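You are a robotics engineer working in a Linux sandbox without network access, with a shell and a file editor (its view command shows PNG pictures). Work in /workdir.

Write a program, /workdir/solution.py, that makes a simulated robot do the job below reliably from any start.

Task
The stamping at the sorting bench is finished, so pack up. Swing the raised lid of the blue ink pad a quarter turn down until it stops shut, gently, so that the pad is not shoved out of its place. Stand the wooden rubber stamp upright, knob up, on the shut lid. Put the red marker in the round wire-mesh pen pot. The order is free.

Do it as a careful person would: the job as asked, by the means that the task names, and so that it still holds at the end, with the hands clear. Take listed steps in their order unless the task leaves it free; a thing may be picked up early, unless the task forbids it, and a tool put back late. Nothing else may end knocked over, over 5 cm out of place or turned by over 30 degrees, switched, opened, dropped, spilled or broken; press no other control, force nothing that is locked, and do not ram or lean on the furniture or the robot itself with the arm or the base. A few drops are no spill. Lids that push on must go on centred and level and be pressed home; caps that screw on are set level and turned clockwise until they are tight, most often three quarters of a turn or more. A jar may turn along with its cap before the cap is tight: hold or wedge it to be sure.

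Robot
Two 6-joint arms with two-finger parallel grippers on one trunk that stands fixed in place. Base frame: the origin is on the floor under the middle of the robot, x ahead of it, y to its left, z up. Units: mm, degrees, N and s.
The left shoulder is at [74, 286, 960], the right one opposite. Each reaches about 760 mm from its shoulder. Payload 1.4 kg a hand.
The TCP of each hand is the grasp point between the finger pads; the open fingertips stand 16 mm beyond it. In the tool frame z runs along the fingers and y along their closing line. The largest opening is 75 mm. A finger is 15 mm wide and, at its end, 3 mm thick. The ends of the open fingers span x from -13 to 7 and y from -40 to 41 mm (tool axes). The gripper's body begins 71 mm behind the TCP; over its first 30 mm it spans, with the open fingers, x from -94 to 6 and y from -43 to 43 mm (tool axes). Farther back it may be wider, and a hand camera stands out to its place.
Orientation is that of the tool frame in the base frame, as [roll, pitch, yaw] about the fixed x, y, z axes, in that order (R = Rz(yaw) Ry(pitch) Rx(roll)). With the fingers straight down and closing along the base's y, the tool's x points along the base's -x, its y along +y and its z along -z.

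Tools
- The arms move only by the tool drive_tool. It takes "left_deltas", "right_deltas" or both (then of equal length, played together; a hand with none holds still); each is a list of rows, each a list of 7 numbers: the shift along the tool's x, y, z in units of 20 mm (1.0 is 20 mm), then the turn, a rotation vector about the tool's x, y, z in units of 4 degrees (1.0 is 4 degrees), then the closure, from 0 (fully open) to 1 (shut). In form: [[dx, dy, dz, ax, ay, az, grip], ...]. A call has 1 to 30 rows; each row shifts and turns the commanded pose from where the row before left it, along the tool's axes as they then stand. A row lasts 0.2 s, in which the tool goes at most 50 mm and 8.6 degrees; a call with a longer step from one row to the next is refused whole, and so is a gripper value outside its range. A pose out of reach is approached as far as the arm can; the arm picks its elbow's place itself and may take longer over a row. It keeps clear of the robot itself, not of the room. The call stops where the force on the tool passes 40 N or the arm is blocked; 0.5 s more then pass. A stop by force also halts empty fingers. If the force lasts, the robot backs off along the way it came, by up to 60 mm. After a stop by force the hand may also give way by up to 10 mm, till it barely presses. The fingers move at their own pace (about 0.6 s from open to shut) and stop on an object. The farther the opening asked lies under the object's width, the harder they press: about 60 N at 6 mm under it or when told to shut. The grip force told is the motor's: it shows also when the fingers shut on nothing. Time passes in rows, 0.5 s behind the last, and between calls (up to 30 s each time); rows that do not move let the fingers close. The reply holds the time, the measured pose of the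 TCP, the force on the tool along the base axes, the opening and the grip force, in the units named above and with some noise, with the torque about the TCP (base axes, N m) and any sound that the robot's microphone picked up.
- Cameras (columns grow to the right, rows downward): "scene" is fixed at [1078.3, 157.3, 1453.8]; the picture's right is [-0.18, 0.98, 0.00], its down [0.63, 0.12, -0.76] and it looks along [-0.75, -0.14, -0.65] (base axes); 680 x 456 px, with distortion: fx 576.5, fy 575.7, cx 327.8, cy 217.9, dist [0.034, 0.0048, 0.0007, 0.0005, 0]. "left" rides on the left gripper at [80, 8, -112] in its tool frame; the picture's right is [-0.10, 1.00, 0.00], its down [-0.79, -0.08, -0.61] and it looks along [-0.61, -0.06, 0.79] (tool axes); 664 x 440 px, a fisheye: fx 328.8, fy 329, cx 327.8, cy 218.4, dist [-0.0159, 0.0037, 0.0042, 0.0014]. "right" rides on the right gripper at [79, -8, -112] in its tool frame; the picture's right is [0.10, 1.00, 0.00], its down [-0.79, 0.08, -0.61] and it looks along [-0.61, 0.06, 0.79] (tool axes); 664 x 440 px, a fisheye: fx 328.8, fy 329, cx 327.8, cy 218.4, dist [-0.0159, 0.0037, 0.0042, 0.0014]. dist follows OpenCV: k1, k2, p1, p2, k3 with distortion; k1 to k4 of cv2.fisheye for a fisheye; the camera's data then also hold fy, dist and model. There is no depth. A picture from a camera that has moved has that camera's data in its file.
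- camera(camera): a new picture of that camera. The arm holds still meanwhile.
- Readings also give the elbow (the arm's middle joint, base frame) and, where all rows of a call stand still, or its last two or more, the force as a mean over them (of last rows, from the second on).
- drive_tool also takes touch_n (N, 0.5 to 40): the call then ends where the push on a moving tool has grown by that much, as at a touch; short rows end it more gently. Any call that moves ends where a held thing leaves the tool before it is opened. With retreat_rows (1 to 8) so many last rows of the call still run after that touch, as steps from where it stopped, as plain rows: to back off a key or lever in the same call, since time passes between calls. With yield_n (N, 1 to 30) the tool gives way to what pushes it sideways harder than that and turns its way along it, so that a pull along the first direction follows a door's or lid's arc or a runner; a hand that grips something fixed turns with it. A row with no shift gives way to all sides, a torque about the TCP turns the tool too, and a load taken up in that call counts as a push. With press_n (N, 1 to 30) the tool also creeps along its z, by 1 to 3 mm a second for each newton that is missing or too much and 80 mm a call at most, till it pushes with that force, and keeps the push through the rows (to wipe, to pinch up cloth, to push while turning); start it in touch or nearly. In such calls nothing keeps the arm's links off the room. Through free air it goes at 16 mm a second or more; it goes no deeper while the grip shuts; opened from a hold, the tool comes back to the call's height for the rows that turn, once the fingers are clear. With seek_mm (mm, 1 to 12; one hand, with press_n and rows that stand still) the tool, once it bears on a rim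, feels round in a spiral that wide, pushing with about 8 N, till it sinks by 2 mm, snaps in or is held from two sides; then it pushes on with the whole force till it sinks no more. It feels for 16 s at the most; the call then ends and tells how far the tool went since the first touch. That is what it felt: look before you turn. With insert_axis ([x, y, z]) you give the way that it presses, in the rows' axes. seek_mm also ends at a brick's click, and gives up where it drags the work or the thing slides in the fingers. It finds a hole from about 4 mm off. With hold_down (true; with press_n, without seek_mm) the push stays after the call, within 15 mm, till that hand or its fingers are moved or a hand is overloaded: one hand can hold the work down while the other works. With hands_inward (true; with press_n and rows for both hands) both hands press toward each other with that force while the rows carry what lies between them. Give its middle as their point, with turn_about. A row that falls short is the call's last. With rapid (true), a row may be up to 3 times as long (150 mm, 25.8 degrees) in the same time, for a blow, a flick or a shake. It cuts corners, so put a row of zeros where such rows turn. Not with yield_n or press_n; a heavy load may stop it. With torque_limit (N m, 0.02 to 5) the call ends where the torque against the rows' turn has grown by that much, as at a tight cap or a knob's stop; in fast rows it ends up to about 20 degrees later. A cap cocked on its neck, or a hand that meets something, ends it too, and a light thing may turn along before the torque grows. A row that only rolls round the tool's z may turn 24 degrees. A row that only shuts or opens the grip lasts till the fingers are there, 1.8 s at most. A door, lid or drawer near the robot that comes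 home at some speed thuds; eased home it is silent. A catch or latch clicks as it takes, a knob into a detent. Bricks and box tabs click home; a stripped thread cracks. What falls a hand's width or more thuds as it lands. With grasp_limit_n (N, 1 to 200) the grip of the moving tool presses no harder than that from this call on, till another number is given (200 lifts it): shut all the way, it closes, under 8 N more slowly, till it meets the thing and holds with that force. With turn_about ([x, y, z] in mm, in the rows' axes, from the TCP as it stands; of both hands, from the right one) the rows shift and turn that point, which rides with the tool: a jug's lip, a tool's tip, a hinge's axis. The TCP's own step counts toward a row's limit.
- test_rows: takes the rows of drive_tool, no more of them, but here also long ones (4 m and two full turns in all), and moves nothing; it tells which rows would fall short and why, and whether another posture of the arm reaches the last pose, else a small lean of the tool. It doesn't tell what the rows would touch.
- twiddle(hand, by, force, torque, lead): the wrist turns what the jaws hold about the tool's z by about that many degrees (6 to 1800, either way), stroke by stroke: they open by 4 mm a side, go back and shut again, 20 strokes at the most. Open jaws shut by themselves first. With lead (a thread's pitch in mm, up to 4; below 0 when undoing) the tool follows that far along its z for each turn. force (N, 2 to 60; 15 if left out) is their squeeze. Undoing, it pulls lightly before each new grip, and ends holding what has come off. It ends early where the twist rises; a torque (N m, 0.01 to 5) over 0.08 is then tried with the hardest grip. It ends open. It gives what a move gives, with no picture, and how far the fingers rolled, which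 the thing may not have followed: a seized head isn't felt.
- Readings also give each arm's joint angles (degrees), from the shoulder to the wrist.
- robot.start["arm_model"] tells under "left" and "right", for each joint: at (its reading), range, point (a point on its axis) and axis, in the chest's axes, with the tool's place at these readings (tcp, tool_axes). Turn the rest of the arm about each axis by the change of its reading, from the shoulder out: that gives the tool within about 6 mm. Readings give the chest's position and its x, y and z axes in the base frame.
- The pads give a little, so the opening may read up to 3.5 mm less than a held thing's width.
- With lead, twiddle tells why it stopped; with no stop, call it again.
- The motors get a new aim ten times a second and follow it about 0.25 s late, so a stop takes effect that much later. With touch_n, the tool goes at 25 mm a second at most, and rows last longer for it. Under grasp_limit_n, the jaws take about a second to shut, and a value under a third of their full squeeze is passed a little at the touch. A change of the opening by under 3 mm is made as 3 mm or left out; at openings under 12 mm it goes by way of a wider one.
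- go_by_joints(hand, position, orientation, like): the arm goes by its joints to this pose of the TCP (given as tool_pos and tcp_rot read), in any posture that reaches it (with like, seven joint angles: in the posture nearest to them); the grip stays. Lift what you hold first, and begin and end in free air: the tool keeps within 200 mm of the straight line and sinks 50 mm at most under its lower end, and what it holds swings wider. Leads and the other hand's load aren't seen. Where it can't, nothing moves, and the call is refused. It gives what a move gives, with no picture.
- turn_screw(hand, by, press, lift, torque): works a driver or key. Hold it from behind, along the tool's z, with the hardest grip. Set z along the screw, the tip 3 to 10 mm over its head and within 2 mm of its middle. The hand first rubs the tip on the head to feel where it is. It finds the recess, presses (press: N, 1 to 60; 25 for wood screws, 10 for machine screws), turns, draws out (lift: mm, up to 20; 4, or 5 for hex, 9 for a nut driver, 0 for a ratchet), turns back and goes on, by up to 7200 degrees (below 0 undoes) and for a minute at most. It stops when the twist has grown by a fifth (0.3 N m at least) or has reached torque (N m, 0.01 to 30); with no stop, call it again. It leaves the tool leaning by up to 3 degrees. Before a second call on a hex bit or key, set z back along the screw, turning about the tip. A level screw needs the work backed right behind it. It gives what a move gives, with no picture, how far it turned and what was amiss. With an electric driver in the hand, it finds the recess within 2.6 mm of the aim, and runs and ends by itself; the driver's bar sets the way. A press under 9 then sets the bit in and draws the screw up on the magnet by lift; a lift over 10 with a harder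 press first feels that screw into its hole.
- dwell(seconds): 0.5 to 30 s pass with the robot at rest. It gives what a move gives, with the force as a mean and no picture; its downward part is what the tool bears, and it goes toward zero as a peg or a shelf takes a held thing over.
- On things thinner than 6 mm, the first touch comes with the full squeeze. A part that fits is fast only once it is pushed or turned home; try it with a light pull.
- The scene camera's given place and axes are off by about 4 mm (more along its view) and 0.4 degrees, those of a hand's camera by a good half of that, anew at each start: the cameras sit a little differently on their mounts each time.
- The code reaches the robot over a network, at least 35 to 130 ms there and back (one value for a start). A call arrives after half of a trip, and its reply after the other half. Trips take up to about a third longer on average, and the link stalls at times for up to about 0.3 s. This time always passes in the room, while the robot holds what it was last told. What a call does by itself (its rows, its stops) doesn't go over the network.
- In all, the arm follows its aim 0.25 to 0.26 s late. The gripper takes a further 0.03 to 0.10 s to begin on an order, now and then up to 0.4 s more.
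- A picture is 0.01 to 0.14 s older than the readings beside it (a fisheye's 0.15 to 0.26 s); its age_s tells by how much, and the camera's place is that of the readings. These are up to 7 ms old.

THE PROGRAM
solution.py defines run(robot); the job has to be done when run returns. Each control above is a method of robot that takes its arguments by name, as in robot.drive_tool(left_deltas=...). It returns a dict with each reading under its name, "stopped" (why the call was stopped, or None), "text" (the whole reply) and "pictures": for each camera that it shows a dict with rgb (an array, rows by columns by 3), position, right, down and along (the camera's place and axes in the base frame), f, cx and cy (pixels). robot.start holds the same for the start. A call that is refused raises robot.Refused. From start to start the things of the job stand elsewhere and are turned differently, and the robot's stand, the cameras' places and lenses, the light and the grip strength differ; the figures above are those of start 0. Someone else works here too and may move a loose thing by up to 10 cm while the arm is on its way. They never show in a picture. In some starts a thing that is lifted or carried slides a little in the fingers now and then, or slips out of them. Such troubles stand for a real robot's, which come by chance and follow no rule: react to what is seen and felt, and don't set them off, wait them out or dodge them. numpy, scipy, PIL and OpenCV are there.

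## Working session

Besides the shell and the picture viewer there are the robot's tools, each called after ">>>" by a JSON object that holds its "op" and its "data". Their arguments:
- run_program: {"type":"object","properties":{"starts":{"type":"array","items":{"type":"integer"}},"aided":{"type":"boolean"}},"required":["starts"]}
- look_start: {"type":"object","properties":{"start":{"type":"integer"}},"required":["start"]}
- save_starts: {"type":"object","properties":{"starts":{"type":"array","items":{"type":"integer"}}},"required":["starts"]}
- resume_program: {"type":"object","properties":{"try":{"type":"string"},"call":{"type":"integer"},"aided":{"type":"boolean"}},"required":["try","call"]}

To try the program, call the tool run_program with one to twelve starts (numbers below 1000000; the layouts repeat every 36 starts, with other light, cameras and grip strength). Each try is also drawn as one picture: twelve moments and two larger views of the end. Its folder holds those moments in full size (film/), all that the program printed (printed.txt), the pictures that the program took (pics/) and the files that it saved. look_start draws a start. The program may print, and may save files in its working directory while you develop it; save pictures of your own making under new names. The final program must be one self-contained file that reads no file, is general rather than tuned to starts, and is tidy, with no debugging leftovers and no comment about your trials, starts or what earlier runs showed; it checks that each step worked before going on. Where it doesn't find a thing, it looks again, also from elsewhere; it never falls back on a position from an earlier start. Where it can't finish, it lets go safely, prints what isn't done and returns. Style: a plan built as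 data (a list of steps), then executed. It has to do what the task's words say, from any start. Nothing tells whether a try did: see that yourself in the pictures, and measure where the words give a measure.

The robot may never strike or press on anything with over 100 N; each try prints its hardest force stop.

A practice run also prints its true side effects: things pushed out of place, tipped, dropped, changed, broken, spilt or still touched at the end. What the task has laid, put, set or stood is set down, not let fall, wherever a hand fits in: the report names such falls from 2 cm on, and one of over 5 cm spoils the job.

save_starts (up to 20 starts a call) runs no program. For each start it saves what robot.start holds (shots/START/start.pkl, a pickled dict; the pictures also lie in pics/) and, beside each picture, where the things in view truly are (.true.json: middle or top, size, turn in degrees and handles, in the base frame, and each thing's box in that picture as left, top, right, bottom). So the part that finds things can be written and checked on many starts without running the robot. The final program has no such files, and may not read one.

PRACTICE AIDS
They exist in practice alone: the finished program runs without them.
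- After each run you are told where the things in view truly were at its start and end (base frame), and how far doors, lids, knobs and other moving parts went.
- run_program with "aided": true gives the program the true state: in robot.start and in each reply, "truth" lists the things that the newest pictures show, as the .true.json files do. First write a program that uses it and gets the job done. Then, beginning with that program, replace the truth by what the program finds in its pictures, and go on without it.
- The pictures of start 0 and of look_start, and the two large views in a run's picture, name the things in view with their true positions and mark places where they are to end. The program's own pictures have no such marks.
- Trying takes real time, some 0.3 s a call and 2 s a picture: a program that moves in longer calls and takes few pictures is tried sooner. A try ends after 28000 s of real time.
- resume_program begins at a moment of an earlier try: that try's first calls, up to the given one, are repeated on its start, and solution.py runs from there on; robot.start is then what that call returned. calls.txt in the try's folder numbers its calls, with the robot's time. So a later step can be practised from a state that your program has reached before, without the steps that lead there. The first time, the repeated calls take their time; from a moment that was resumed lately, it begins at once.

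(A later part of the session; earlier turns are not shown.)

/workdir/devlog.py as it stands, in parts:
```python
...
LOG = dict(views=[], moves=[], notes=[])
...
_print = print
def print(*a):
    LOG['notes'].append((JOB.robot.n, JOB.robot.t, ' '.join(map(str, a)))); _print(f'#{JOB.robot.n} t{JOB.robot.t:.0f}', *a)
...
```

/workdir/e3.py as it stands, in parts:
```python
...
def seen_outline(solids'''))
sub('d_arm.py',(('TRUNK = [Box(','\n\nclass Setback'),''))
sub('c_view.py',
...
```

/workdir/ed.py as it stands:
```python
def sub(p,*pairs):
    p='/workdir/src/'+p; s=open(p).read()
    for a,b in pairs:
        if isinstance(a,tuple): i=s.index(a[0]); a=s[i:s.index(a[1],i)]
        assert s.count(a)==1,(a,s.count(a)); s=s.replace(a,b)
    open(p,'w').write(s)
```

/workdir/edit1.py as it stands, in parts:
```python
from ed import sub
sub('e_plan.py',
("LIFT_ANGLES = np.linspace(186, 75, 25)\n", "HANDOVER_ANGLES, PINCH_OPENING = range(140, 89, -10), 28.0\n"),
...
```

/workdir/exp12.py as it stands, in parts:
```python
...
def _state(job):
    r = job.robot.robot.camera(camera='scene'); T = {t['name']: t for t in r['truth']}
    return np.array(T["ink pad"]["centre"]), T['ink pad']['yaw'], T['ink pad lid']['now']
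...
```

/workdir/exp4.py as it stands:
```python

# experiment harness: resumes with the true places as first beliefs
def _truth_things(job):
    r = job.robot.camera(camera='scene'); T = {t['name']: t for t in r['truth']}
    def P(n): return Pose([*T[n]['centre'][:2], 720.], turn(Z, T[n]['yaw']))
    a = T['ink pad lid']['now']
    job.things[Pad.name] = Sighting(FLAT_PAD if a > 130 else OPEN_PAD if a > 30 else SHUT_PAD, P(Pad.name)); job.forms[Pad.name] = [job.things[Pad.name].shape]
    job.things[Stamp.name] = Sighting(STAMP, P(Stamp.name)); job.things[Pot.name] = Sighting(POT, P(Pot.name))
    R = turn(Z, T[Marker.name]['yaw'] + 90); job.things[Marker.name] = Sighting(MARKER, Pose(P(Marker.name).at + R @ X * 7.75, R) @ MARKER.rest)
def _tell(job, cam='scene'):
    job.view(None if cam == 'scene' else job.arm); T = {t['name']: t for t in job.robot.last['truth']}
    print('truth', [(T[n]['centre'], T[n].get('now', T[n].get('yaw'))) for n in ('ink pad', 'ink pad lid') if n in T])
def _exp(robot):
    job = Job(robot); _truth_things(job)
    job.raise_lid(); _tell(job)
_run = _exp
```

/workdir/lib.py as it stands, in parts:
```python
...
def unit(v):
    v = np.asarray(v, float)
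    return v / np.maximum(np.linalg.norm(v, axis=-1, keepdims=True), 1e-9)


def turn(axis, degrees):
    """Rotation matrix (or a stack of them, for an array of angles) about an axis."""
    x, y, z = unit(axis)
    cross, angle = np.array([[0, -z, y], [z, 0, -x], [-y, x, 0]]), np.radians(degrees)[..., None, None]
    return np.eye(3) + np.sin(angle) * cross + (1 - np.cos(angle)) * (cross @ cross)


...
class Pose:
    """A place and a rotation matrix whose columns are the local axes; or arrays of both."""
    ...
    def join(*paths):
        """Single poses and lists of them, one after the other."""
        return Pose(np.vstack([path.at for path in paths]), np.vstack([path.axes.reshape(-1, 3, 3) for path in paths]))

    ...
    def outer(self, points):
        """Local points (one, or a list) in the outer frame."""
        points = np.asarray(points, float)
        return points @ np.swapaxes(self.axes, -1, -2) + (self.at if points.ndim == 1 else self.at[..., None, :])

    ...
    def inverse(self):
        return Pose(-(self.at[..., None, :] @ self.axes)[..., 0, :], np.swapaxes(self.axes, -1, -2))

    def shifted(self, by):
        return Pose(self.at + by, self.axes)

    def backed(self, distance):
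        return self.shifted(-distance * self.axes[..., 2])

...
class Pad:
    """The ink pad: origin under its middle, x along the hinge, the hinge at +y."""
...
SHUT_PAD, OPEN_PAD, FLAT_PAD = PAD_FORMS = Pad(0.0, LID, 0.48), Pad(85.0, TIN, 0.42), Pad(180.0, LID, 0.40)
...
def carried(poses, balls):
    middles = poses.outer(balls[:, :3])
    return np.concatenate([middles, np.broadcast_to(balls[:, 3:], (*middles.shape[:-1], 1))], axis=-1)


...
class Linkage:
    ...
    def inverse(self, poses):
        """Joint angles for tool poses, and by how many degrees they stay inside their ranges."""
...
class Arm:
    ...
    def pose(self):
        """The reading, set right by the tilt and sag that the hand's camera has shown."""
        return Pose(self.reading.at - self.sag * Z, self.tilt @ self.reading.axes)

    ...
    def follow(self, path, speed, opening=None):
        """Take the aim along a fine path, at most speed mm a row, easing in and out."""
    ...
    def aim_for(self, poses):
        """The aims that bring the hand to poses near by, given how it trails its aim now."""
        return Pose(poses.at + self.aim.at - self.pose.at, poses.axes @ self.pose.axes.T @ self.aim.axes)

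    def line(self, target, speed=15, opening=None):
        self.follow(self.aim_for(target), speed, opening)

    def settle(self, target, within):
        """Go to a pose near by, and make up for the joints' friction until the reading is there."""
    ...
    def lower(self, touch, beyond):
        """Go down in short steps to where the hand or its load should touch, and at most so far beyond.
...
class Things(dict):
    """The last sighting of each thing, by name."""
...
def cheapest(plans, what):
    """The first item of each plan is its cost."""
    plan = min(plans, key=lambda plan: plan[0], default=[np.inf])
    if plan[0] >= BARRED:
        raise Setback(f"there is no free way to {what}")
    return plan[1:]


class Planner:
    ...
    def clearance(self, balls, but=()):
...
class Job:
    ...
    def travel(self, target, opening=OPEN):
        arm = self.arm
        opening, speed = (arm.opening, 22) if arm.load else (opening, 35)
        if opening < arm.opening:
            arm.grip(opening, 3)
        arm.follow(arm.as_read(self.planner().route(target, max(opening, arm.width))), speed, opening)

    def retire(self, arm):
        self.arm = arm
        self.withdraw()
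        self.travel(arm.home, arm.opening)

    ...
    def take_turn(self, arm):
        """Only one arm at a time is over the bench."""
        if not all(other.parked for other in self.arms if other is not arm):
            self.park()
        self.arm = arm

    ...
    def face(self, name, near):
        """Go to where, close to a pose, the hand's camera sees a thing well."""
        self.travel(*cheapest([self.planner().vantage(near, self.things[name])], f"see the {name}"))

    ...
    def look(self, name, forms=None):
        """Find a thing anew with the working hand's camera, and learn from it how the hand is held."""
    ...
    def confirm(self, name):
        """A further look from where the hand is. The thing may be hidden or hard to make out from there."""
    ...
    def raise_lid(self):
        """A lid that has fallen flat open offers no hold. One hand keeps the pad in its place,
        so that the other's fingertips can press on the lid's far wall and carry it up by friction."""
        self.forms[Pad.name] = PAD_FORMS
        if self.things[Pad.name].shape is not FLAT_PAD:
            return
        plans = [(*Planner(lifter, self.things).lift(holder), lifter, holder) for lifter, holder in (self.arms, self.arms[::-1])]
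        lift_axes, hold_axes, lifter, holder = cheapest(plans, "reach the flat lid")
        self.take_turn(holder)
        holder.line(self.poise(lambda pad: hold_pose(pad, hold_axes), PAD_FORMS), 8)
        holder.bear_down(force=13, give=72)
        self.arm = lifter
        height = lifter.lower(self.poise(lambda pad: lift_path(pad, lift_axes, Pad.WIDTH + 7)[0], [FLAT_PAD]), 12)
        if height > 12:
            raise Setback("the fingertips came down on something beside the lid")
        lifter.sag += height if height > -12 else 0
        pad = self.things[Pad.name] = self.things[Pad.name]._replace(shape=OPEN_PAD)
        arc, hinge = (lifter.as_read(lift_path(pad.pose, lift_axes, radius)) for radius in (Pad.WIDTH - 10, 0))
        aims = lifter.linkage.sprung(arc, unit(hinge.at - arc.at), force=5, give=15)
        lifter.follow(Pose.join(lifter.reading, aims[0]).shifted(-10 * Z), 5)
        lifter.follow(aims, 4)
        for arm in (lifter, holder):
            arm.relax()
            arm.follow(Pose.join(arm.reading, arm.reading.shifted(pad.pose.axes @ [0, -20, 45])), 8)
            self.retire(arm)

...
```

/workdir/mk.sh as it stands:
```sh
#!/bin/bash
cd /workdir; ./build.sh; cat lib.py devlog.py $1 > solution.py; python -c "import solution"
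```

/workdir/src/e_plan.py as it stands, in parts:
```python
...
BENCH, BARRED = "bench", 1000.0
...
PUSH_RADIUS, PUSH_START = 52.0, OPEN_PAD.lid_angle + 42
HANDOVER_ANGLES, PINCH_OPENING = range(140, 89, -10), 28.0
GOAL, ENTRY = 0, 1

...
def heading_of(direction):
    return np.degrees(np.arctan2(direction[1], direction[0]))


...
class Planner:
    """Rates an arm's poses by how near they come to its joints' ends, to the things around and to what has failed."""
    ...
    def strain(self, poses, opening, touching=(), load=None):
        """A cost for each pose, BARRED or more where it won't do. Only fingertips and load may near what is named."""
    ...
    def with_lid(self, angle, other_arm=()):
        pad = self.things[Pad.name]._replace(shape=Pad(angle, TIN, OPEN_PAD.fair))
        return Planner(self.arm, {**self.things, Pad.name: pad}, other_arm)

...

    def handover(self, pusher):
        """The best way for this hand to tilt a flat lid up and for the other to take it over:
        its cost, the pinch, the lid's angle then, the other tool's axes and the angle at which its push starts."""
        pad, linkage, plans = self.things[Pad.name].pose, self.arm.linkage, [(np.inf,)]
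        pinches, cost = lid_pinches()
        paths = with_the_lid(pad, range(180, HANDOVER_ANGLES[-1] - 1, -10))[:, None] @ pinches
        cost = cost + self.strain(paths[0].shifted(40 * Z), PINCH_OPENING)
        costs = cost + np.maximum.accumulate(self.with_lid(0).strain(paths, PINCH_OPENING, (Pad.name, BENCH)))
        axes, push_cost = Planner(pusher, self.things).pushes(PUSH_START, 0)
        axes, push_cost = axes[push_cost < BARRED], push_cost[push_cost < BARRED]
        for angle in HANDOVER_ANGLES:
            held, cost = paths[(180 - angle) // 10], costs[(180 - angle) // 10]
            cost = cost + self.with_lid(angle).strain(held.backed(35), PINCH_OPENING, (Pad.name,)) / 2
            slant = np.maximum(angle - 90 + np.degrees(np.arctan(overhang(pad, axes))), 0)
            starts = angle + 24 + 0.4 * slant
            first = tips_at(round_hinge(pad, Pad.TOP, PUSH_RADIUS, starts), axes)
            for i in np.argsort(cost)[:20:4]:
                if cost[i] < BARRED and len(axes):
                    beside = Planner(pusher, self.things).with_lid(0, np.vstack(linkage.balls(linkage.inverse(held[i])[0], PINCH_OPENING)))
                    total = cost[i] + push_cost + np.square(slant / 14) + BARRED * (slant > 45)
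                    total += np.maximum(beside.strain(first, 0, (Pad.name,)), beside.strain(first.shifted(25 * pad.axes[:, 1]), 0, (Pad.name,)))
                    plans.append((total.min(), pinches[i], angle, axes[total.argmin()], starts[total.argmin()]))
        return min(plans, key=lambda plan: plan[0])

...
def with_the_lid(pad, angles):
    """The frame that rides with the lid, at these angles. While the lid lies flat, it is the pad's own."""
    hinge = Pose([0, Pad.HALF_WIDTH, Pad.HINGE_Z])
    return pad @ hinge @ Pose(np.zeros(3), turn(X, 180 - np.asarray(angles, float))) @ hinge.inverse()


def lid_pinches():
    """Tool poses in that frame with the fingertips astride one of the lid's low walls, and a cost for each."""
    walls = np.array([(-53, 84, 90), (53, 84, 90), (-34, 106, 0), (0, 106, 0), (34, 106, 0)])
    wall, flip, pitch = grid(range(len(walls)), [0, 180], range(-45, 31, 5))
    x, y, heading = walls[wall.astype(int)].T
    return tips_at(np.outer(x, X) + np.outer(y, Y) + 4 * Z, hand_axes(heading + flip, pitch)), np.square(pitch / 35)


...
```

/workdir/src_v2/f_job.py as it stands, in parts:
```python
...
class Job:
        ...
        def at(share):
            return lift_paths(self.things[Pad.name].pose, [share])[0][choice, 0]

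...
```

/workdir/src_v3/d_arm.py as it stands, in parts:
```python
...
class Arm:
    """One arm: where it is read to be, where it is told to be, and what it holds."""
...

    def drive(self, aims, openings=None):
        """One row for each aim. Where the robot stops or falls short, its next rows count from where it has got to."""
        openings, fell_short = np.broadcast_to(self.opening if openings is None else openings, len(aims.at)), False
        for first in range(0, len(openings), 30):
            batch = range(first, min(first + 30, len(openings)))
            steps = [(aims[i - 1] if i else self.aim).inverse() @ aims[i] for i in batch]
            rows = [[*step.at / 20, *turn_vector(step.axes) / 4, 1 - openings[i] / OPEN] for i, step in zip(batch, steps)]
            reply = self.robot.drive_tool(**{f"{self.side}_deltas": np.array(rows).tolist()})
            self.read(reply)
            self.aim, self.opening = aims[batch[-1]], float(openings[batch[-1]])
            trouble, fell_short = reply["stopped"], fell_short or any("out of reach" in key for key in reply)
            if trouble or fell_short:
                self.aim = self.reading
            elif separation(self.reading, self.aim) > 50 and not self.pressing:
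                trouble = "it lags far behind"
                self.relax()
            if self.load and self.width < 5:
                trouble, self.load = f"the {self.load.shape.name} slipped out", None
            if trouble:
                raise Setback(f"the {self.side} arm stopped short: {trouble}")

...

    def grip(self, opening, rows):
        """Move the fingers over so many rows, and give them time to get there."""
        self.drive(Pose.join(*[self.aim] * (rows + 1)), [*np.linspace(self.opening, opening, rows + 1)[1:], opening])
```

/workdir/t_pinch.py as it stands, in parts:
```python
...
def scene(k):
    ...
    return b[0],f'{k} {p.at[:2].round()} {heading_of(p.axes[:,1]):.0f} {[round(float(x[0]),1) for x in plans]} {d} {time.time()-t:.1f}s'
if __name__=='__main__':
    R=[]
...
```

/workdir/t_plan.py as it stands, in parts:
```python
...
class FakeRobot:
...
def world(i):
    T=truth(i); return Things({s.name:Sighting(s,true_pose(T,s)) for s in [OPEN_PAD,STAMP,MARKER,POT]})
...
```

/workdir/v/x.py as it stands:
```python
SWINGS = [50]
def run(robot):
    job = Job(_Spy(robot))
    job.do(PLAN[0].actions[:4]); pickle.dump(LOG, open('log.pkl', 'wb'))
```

```bash
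cd /workdir && export OMP_NUM_THREADS=1 OPENBLAS_NUM_THREADS=1 && python - <<'E'
from ed import sub
sub('e_plan.py',("range(-45, 31, 5))","range(-35, 51, 5))"))
E
./build.sh; cat > t_pinch2.py <<'E'
from t_pinch import *
def single(a,W,END=82):
    pad=W[Pad.name].pose; P=Planner(a,W).with_lid(0); pin,c0=lid_pinches(); out=[]
    tips=pin.outer(16*Z); side=abs(pin.axes[:,0,1])>0.9
    lean=np.degrees(np.arcsin(-pin.axes[:,1,2])); camfar=pin.axes[:,1,0]>0
    for slip in (0,10,20,30,40,60):
        ang=np.linspace(180,END,11); turn_=np.maximum(ang,END+slip)
        axes=(with_the_lid(pad,turn_)[:,None]@pin).axes; at=np.swapaxes(with_the_lid(pad,ang).outer(tips),0,0)
        path=Pose(at-axes@(16*Z),axes)
        c=P.strain(path,PINCH_OPENING,(Pad.name,BENCH)).max(0)
        if slip: c+=BARRED*(~side|(lean+slip>np.where(camfar,66,34)))
        out.append(c.min())
    return np.array(out)
def two(k):
    s=scene(k)
    if not s: return
    W,A=s; p=W[Pad.name].pose
    h=min(Planner(a,W).handover(b)[0] for a,b in (A,A[::-1])); sg=np.minimum(*[single(a,W) for a in A])
    return h,sg,f'{k} {p.at[:2].round()} {heading_of(p.axes[:,1]):.0f} handover {h:.0f} single {np.minimum(sg,999).round().astype(int).tolist()}'
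if __name__=='__main__':
    R=[]
    with mp.Pool(2) as p:
        for s in p.imap(two,eval(sys.argv[1])):
            if s:
                R.append([s[0],*s[1]])
                if s[0]>float(sys.argv[2]): print(s[2],flush=True)
    R=np.array(R); print(len(R),(R<30).mean(0).round(2),(np.minimum.accumulate(R,axis=1)<30).mean(0).round(2))
E
python t_pinch2.py "range(144)" 30
```

```text
13 [ 218. -368.] -114 handover inf single [999, 999, 4, 2, 2, 0]
14 [ 501. -186.] -85 handover 2146 single [6, 2, 1, 1, 1, 2]
15 [ 314. -298.] -88 handover 3072 single [999, 999, 3, 2, 1, 0]
20 [ 231. -469.] 45 handover inf single [999, 999, 999, 5, 3, 2]
23 [ 465. -182.] 11 handover 2067 single [999, 999, 999, 999, 999, 999]
25 [ 529. -126.] -64 handover 2102 single [999, 4, 2, 2, 1, 0]
29 [ 555. -250.] -152 handover inf single [999, 999, 999, 999, 999, 999]
31 [ 480. -209.] -30 handover 3080 single [999, 999, 999, 999, 999, 999]
38 [528. -22.] -68 handover 1025 single [999, 999, 999, 999, 999, 999]
49 [ 280. -403.] -126 handover inf single [7, 2, 1, 0, 0, 0]
50 [ 497. -167.] -90 handover 2094 single [21, 6, 2, 1, 0, 1]
51 [ 334. -316.] -96 handover 3092 single [999, 999, 3, 1, 0, 0]
56 [ 230. -465.] 61 handover inf single [8, 4, 2, 2, 0, 0]
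59 [ 467. -162.] -12 handover 2066 single [999, 999, 999, 999, 999, 999]
61 [ 497. -102.] -50 handover 2058 single [999, 999, 999, 999, 4, 2]
65 [ 555. -251.] -157 handover inf single [999, 999, 999, 999, 999, 999]
66 [ 594. -173.] 51 handover inf single [999, 999, 999, 999, 999, 999]
67 [ 493. -163.] -35 handover 2131 single [999, 999, 999, 999, 999, 999]
74 [548. -27.] -73 handover 1027 single [999, 999, 999, 999, 999, 999]
75 [501. -58.] 167 handover 1023 single [999, 999, 999, 999, 999, 999]
85 [ 295. -442.] -124 handover inf single [999, 7, 4, 3, 2, 2]
86 [ 527. -184.] -88 handover 3071 single [23, 6, 2, 1, 0, 0]
87 [ 315. -306.] -90 handover 3073 single [999, 999, 3, 2, 1, 0]
92 [ 255. -487.] 54 handover inf single [13, 5, 2, 2, 0, 1]
94 [462.  -6.] -44 handover 525 single [999, 999, 5, 3, 3, 2]
95 [ 456. -185.] 9 handover 1032 single [999, 999, 999, 999, 999, 999]
97 [ 473. -137.] -54 handover 2095 single [15, 6, 999, 4, 4, 2]
103 [ 499. -152.] -45 handover 2146 single [999, 999, 999, 999, 999, 999]
110 [543. -21.] -70 handover 1027 single [999, 999, 999, 999, 999, 999]
111 [496. -63.] 162 handover 1021 single [999, 999, 999, 999, 999, 999]
121 [ 246. -394.] -113 handover inf single [999, 999, 4, 2, 2, 0]
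122 [ 506. -192.] -95 handover 2138 single [999, 11, 2, 1, 0, 0]
123 [ 307. -297.] -79 handover 2126 single [999, 999, 5, 3, 2, 1]
128 [ 292. -520.] 58 handover inf single [5, 3, 2, 0, 0, 1]
131 [ 452. -253.] 1 handover 3056 single [999, 999, 999, 999, 999, 999]
133 [ 455. -171.] -59 handover 2112 single [12, 6, 6, 4, 4, 2]
136 [ 598. -335.] 76 handover inf single [999, 999, 999, 10, 8, 5]
139 [ 480. -150.] -46 handover 2098 single [999, 999, 999, 999, 999, 4]
125 [0.7  0.15 0.24 0.26 0.33 0.35 0.41] [0.7  0.77 0.79 0.85 0.86 0.87 0.88]
```

```bash
cd /workdir && export OMP_NUM_THREADS=1 OPENBLAS_NUM_THREADS=1 && cat > t_pinch3.py <<'E'
from t_pinch import *
BASEB=np.array([[x,y,8,6] for x in (-50,0,50) for y in (-31,31)],float); LIDB=np.array([[x,y,5,6] for x in (-50,0,50) for y in (70,102)],float)
def single(a,W,END,lift):
    pad=W[Pad.name].pose; others=Things({k:v for k,v in W.items() if k!=Pad.name}); P=Planner(a,others); P.uncluttered=Planner(a,W).uncluttered; pin,c0=lid_pinches(); out={}
    first=P.strain(pad@pin,PINCH_OPENING,(BENCH,)); ok=first<BARRED; pin=pin[ok]
    if not ok.any(): return {}
    s=np.linspace(0,1,7); toward=unit((a.base-pad.at)*[1,1,0])
    for psi in range(-120,121,12):
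      for sh in (0,30,-30):
        pads=Pose(pad.at+np.outer(s,sh*toward+lift*Z),turn(Z,psi*s)@pad.axes)
        hinge=Pose([0,36,8.]); lids=pads@hinge@Pose(np.zeros(3),turn(X,(180-END)*s))@hinge.inverse()
        gap=min(P.clearance(carried(pads,BASEB),(BENCH,)).min(),P.clearance(carried(lids,LIDB),(BENCH,)).min())
        if gap<3: continue
        c=P.strain(lids[-1]@pin,PINCH_OPENING,(BENCH,)); k=c<BARRED
        if k.any(): out[psi,sh]=P.strain(lids[:,None]@pin[k],PINCH_OPENING,(BENCH,)).max(0).min()
    return out
def two(k):
    s=scene(k)
    if not s: return
    W,A=s; p=W[Pad.name].pose; r=[]
    for END,lift in ((90,0),(82,0),(82,12)):
        o=[single(a,W,END,lift) for a in A]
        r.append(min([abs(psi) for d in o for (psi,sh),c in d.items() if c<25],default=999))
    return r,f'{k} {p.at[:2].round()} {heading_of(p.axes[:,1]):.0f} least yaw {r}'
if __name__=='__main__':
    R=[]
    with mp.Pool(2) as p:
        for s in p.imap(two,eval(sys.argv[1])):
            if s:
                R.append(s[0])
                if max(s[0])>float(sys.argv[2]): print(s[1],flush=True)
    R=np.array(R); print(len(R),[(lim,(R<=lim).mean(0).round(2).tolist()) for lim in (0,24,48,72,120)])
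E
time python t_pinch3.py "range(72)" 60
```

```text
7 [363. -74.] 2 least yaw [999, 999, 999]
17 [513. -80.] -161 least yaw [12, 72, 24]
18 [ 346. -164.] -4 least yaw [0, 999, 999]
23 [ 465. -182.] 11 least yaw [72, 999, 999]
25 [ 529. -126.] -64 least yaw [0, 999, 0]
26 [440.  -5.] -89 least yaw [999, 999, 60]
31 [ 480. -209.] -30 least yaw [24, 999, 999]
41 [599. -36.] -158 least yaw [48, 72, 60]
42 [390. -74.] -24 least yaw [0, 999, 999]
54 [ 360. -142.] -10 least yaw [0, 999, 999]
59 [ 467. -162.] -12 least yaw [36, 999, 999]
61 [ 497. -102.] -50 least yaw [0, 999, 999]
66 [ 594. -173.] 51 least yaw [999, 999, 999]
67 [ 493. -163.] -35 least yaw [0, 999, 999]
70 [373.  29.] -101 least yaw [48, 72, 60]
62 [(0, [0.58, 0.18, 0.29]), (24, [0.79, 0.47, 0.61]), (48, [0.94, 0.71, 0.77]), (72, [0.95, 0.81, 0.84]), (120, [0.95, 0.81, 0.84])]
real	0m15.738s
user	0m30.332s
sys	0m0.096s
```

```bash
cd /workdir && export OMP_NUM_THREADS=1 OPENBLAS_NUM_THREADS=1 && cat > edit2.py <<'E'
from ed import sub
sub('e_plan.py',
("HANDOVER_ANGLES, PINCH_OPENING = range(140, 89, -10), 28.0\n", "RAISE_ANGLES, PINCH_OPENING = np.linspace(180, 78, 18), 28.0\n"),
("    def handover(self, pusher):", '''    def raising(self):
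        """The cost of the best way to stand a flat lid up, and its tool poses in the pad's frame."""
        pad, around = self.things[Pad.name].pose, self.with_lid(0)
        pinches, cost = lid_pinches()
        cost += around.strain(pad @ pinches, PINCH_OPENING, (Pad.name, BENCH)) + self.strain((pad @ pinches).shifted(40 * Z), PINCH_OPENING)
        pinches, cost, plans = pinches[cost < BARRED], cost[cost < BARRED], [(np.inf, None)]
        for swivel, slip in product(SWIVELS, SLIPS):
            paths = raise_paths(pinches, swivel, slip)
            total = cost + around.strain(pad @ paths[2::3], PINCH_OPENING, (Pad.name, BENCH)).max(0) + np.square(swivel / 9) + slip / 4
            lean = np.degrees(np.arcsin(-pinches.axes[:, 1, 2])) + slip
            total += BARRED * (slip > 12) * ((abs(pinches.axes[:, 0, 1]) < 0.9) | (lean > np.where(pinches.axes[:, 1, 0] > 0, 70, 36)))
            plans += [(total.min(), paths[:, total.argmin()], swivel, slip)] if len(total) else []
        return min(plans, key=lambda plan: plan[0])

    def handover(self, pusher):'''),
("def lid_pinches():", '''SWIVELS, SLIPS = (0, 12, -12, 24, -24), (6, 12, 18, 24, 30)
def raise_paths(pinches, swivel, slip):
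    held = np.maximum(RAISE_ANGLES, RAISE_ANGLES[-1] + slip)
    pads = Pose(np.zeros(3), turn(Z, swivel * (180 - held) / (180 - held[-1])))
    axes = (with_the_lid(pads, held)[:, None] @ pinches).axes
    return Pose(with_the_lid(pads, RAISE_ANGLES).outer(pinches.outer(16 * Z)) - 16 * axes[..., 2], axes)


def lid_pinches():'''))
sub('d_arm.py',
("    def drive(self, aims, openings=None):", "    def drive(self, aims, openings=None, **options):"),
('''np.array(rows).tolist()})''', '''np.array(rows).tolist()}, **options)'''),
("    def grip(self, opening, rows):", "    def grip(self, opening, rows, **options):"),
("[1:], opening])", "[1:], opening], **options)"))
E
grep -n "def raising" src/e_plan.py || python edit2.py; ./build.sh; cat > t_pinch4.py <<'E'
from t_plan import *
def one(i):
    r=FakeRobot(i); W=world(i); W[Pad.name]=W[Pad.name]._replace(shape=FLAT_PAD); p=W[Pad.name].pose
    A=[Arm(r,h) for h in ('left','right')]
    b=min([(*Planner(a,W).raising(),a) for a in A],key=lambda p:p[0])
    if b[0]>=BARRED: return f'{i} -'
    q=b[1][0]; return f'{i} {p.at[:2]} {heading_of(p.axes[:,1]):.0f} cost {b[0]:.0f} {b[-1].side} wall {q.outer(16*Z).round().astype(int).tolist()} z {q.axes[:,2].round(1).tolist()} xcam {q.axes[:,0].round(1).tolist()} swivel {b[2]} slip {b[3]}'
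if __name__=='__main__':
    with mp.Pool(2) as p:
        for s in p.imap(one,eval(sys.argv[1])): print(s,flush=True)
E
python t_pinch4.py "range(36)"
```

```text
0 [ 463. -162.] 173 cost 19 right wall [-53, 84, 8] z [-0.0, -0.6, -0.8] xcam [0.0, 0.8, -0.6] swivel -24 slip 30
1 [544. -98.] 81 cost 20 left wall [0, 106, 9] z [0.7, 0.0, -0.7] xcam [-0.7, 0.0, -0.7] swivel -24 slip 12
2 [601. -45.] -64 cost 5 right wall [34, 106, 8] z [-0.6, 0.0, -0.8] xcam [0.8, -0.0, -0.6] swivel 0 slip 12
3 [459. -14.] 162 cost 19 right wall [34, 106, 9] z [0.7, 0.0, -0.7] xcam [-0.7, 0.0, -0.7] swivel -24 slip 12
4 [ 433. -155.] -120 cost 21 right wall [53, 84, 7] z [-0.0, -0.4, -0.9] xcam [0.0, 0.9, -0.4] swivel 24 slip 30
5 -
6 [462. -84.] -35 cost 14 right wall [53, 84, 5] z [-0.0, -0.1, -1.0] xcam [-0.0, -1.0, 0.1] swivel 0 slip 30
7 -
8 [ 528. -207.] 69 cost 15 right wall [34, 106, 7] z [0.5, 0.0, -0.9] xcam [-0.9, 0.0, -0.5] swivel 12 slip 12
9 [496. -94.] 92 cost 10 right wall [0, 106, 6] z [0.3, 0.0, -0.9] xcam [-0.9, 0.0, -0.3] swivel 12 slip 12
10 -
11 [ 494. -119.] 124 cost 6 right wall [-53, 84, 8] z [-0.0, -0.6, -0.8] xcam [0.0, 0.8, -0.6] swivel -12 slip 6
12 [ 607. -105.] -109 cost 15 right wall [0, 106, 9] z [-0.7, 0.0, -0.7] xcam [0.7, -0.0, -0.7] swivel 24 slip 12
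13 [ 223. -457.] -123 cost 18 right wall [-53, 84, 7] z [-0.0, -0.4, -0.9] xcam [-0.0, -0.9, 0.4] swivel 12 slip 12
14 [ 538. -245.] -91 cost 8 right wall [53, 84, 7] z [-0.0, -0.5, -0.9] xcam [0.0, 0.9, -0.5] swivel 0 slip 24
15 [ 353. -377.] -83 cost 18 right wall [-53, 84, 7] z [-0.0, -0.4, -0.9] xcam [-0.0, -0.9, 0.4] swivel 12 slip 12
16 [ 572. -119.] -132 cost 14 left wall [34, 106, 9] z [-0.7, 0.0, -0.7] xcam [0.7, -0.0, -0.7] swivel 24 slip 12
17 [ 475. -128.] -163 cost 12 left wall [34, 106, 9] z [-0.7, 0.0, -0.7] xcam [0.7, -0.0, -0.7] swivel 12 slip 12
18 -
19 [ 500. -133.] 90 cost 10 right wall [34, 106, 6] z [0.3, 0.0, -0.9] xcam [-0.9, 0.0, -0.3] swivel 0 slip 12
20 [ 277. -433.] 58 cost 9 right wall [53, 84, 8] z [-0.0, -0.5, -0.9] xcam [-0.0, -0.9, 0.5] swivel -12 slip 12
21 [584. -43.] -128 cost 6 left wall [34, 106, 8] z [-0.6, 0.0, -0.8] xcam [0.8, -0.0, -0.6] swivel 0 slip 12
22 [537. -14.] -53 cost 15 right wall [-34, 106, 8] z [-0.6, 0.0, -0.8] xcam [0.8, -0.0, -0.6] swivel 0 slip 12
23 -
24 [ 562. -110.] 85 cost 14 right wall [0, 106, 8] z [0.6, 0.0, -0.8] xcam [-0.8, 0.0, -0.6] swivel 0 slip 12
25 [ 530. -181.] -55 cost 15 right wall [-34, 106, 7] z [-0.5, 0.0, -0.9] xcam [0.9, -0.0, -0.5] swivel 0 slip 12
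26 [477. -46.] -81 cost 19 right wall [53, 84, 8] z [-0.0, -0.6, -0.8] xcam [0.0, 0.8, -0.6] swivel 24 slip 30
27 [ 540. -102.] 138 cost 14 right wall [-53, 84, 9] z [-0.0, -0.7, -0.7] xcam [0.0, 0.7, -0.7] swivel -24 slip 18
28 [ 642. -254.] 85 cost 7 right wall [-34, 106, 7] z [0.5, 0.0, -0.9] xcam [-0.9, 0.0, -0.5] swivel 0 slip 12
29 [ 483. -227.] -153 cost 19 left wall [0, 106, 9] z [-0.7, 0.0, -0.7] xcam [0.7, -0.0, -0.7] swivel 24 slip 12
30 -
31 [ 537. -204.] -35 cost 29 right wall [-34, 106, 8] z [-0.6, 0.0, -0.8] xcam [0.8, -0.0, -0.6] swivel -24 slip 12
32 [570. -90.] 100 cost 8 right wall [-34, 106, 8] z [0.6, 0.0, -0.8] xcam [-0.8, 0.0, -0.6] swivel 0 slip 12
33 [ 445. -128.] -113 cost 8 left wall [34, 106, 8] z [-0.6, 0.0, -0.8] xcam [0.8, -0.0, -0.6] swivel -12 slip 12
34 [423. -39.] -100 cost 13 left wall [-34, 106, 8] z [-0.6, 0.0, -0.8] xcam [0.8, -0.0, -0.6] swivel -24 slip 12
35 [513. -30.] 79 cost 14 left wall [34, 106, 9] z [0.7, 0.0, -0.7] xcam [-0.7, 0.0, -0.7] swivel -12 slip 12
```

```bash
cd /workdir && export OMP_NUM_THREADS=1 OPENBLAS_NUM_THREADS=1 && cat > exp16.py <<'E'
def _raise(self):
    self.forms[Pad.name] = PAD_FORMS
    way, swivel, slip, arm = cheapest([(*Planner(arm, self.things).raising(), arm) for arm in self.arms], "reach the flat lid")
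    self.take_turn(arm)
    def path(): return self.things[Pad.name].pose @ way
    self.face(Pad.name, path()[0].shifted(100 * Z))
    self.look(Pad.name)
    self.travel(path()[0].shifted(50 * Z), PINCH_OPENING)
    self.confirm(Pad.name)
    arm.settle(path()[0].shifted(22 * Z), 3)
    self.confirm(Pad.name)
    h = arm.lower(path()[0], 12)
    a0 = _state(self); out = []; P = self.things[Pad.name].pose
    def note(tag):
        s = _state(self); d = (s[0] - a0[0]) @ P.axes
        out.append(f'{tag}: lid{s[2]:.0f} pad{d.round().astype(int).tolist()} yaw{(s[1] - a0[1] + 180) % 360 - 180:.0f} w{arm.width} g{LOG["moves"][-1]["g"]:.0f} lag{((arm.reading.at - arm.aim.at) @ P.axes).round().astype(int).tolist()}'.replace(', ', ','))
    try:
        arm.grip(0.0, 8, grasp_limit_n=1); note('pinch')
        aims = arm.aim_for(path().shifted(arm.pose.at - path()[0].at))
        hinge = P.outer([0, 36, 8]); tips = aims.outer(16 * Z); radial = unit(((tips - hinge) @ P.axes) * [0, 1, 1]) @ P.axes.T
        aims = aims.shifted(np.outer(np.interp(RAISE_ANGLES, [100, 125, 165, 180], [-4, 7, 7, 0]), Z))
        for i, j in ((1, 6), (6, 11), (11, 14), (14, 16), (16, 18)):
            arm.follow(aims[i:j], 8); note(f'{RAISE_ANGLES[j - 1]:.0f}')
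    finally:
        arm.grip(12, 4, grasp_limit_n=200); note('open'); arm.line(arm.pose.backed(40), 8); note('back')
        _print(arm.side, 'wall', way[0].outer(16 * Z).round().astype(int).tolist(), 'z', way[0].axes[:, 2].round(1).tolist(), 'swivel', swivel, 'slip', slip, f'h {h:.1f}', '\n  ' + '\n  '.join(out))
    self.retire(arm)
Job.raise_lid = _raise
VARIANTS = [1]
E
cat exp4.py exp12.py exp16.py > v/x.py; ./mk.sh v/x.py
```

```text
(no output)
```

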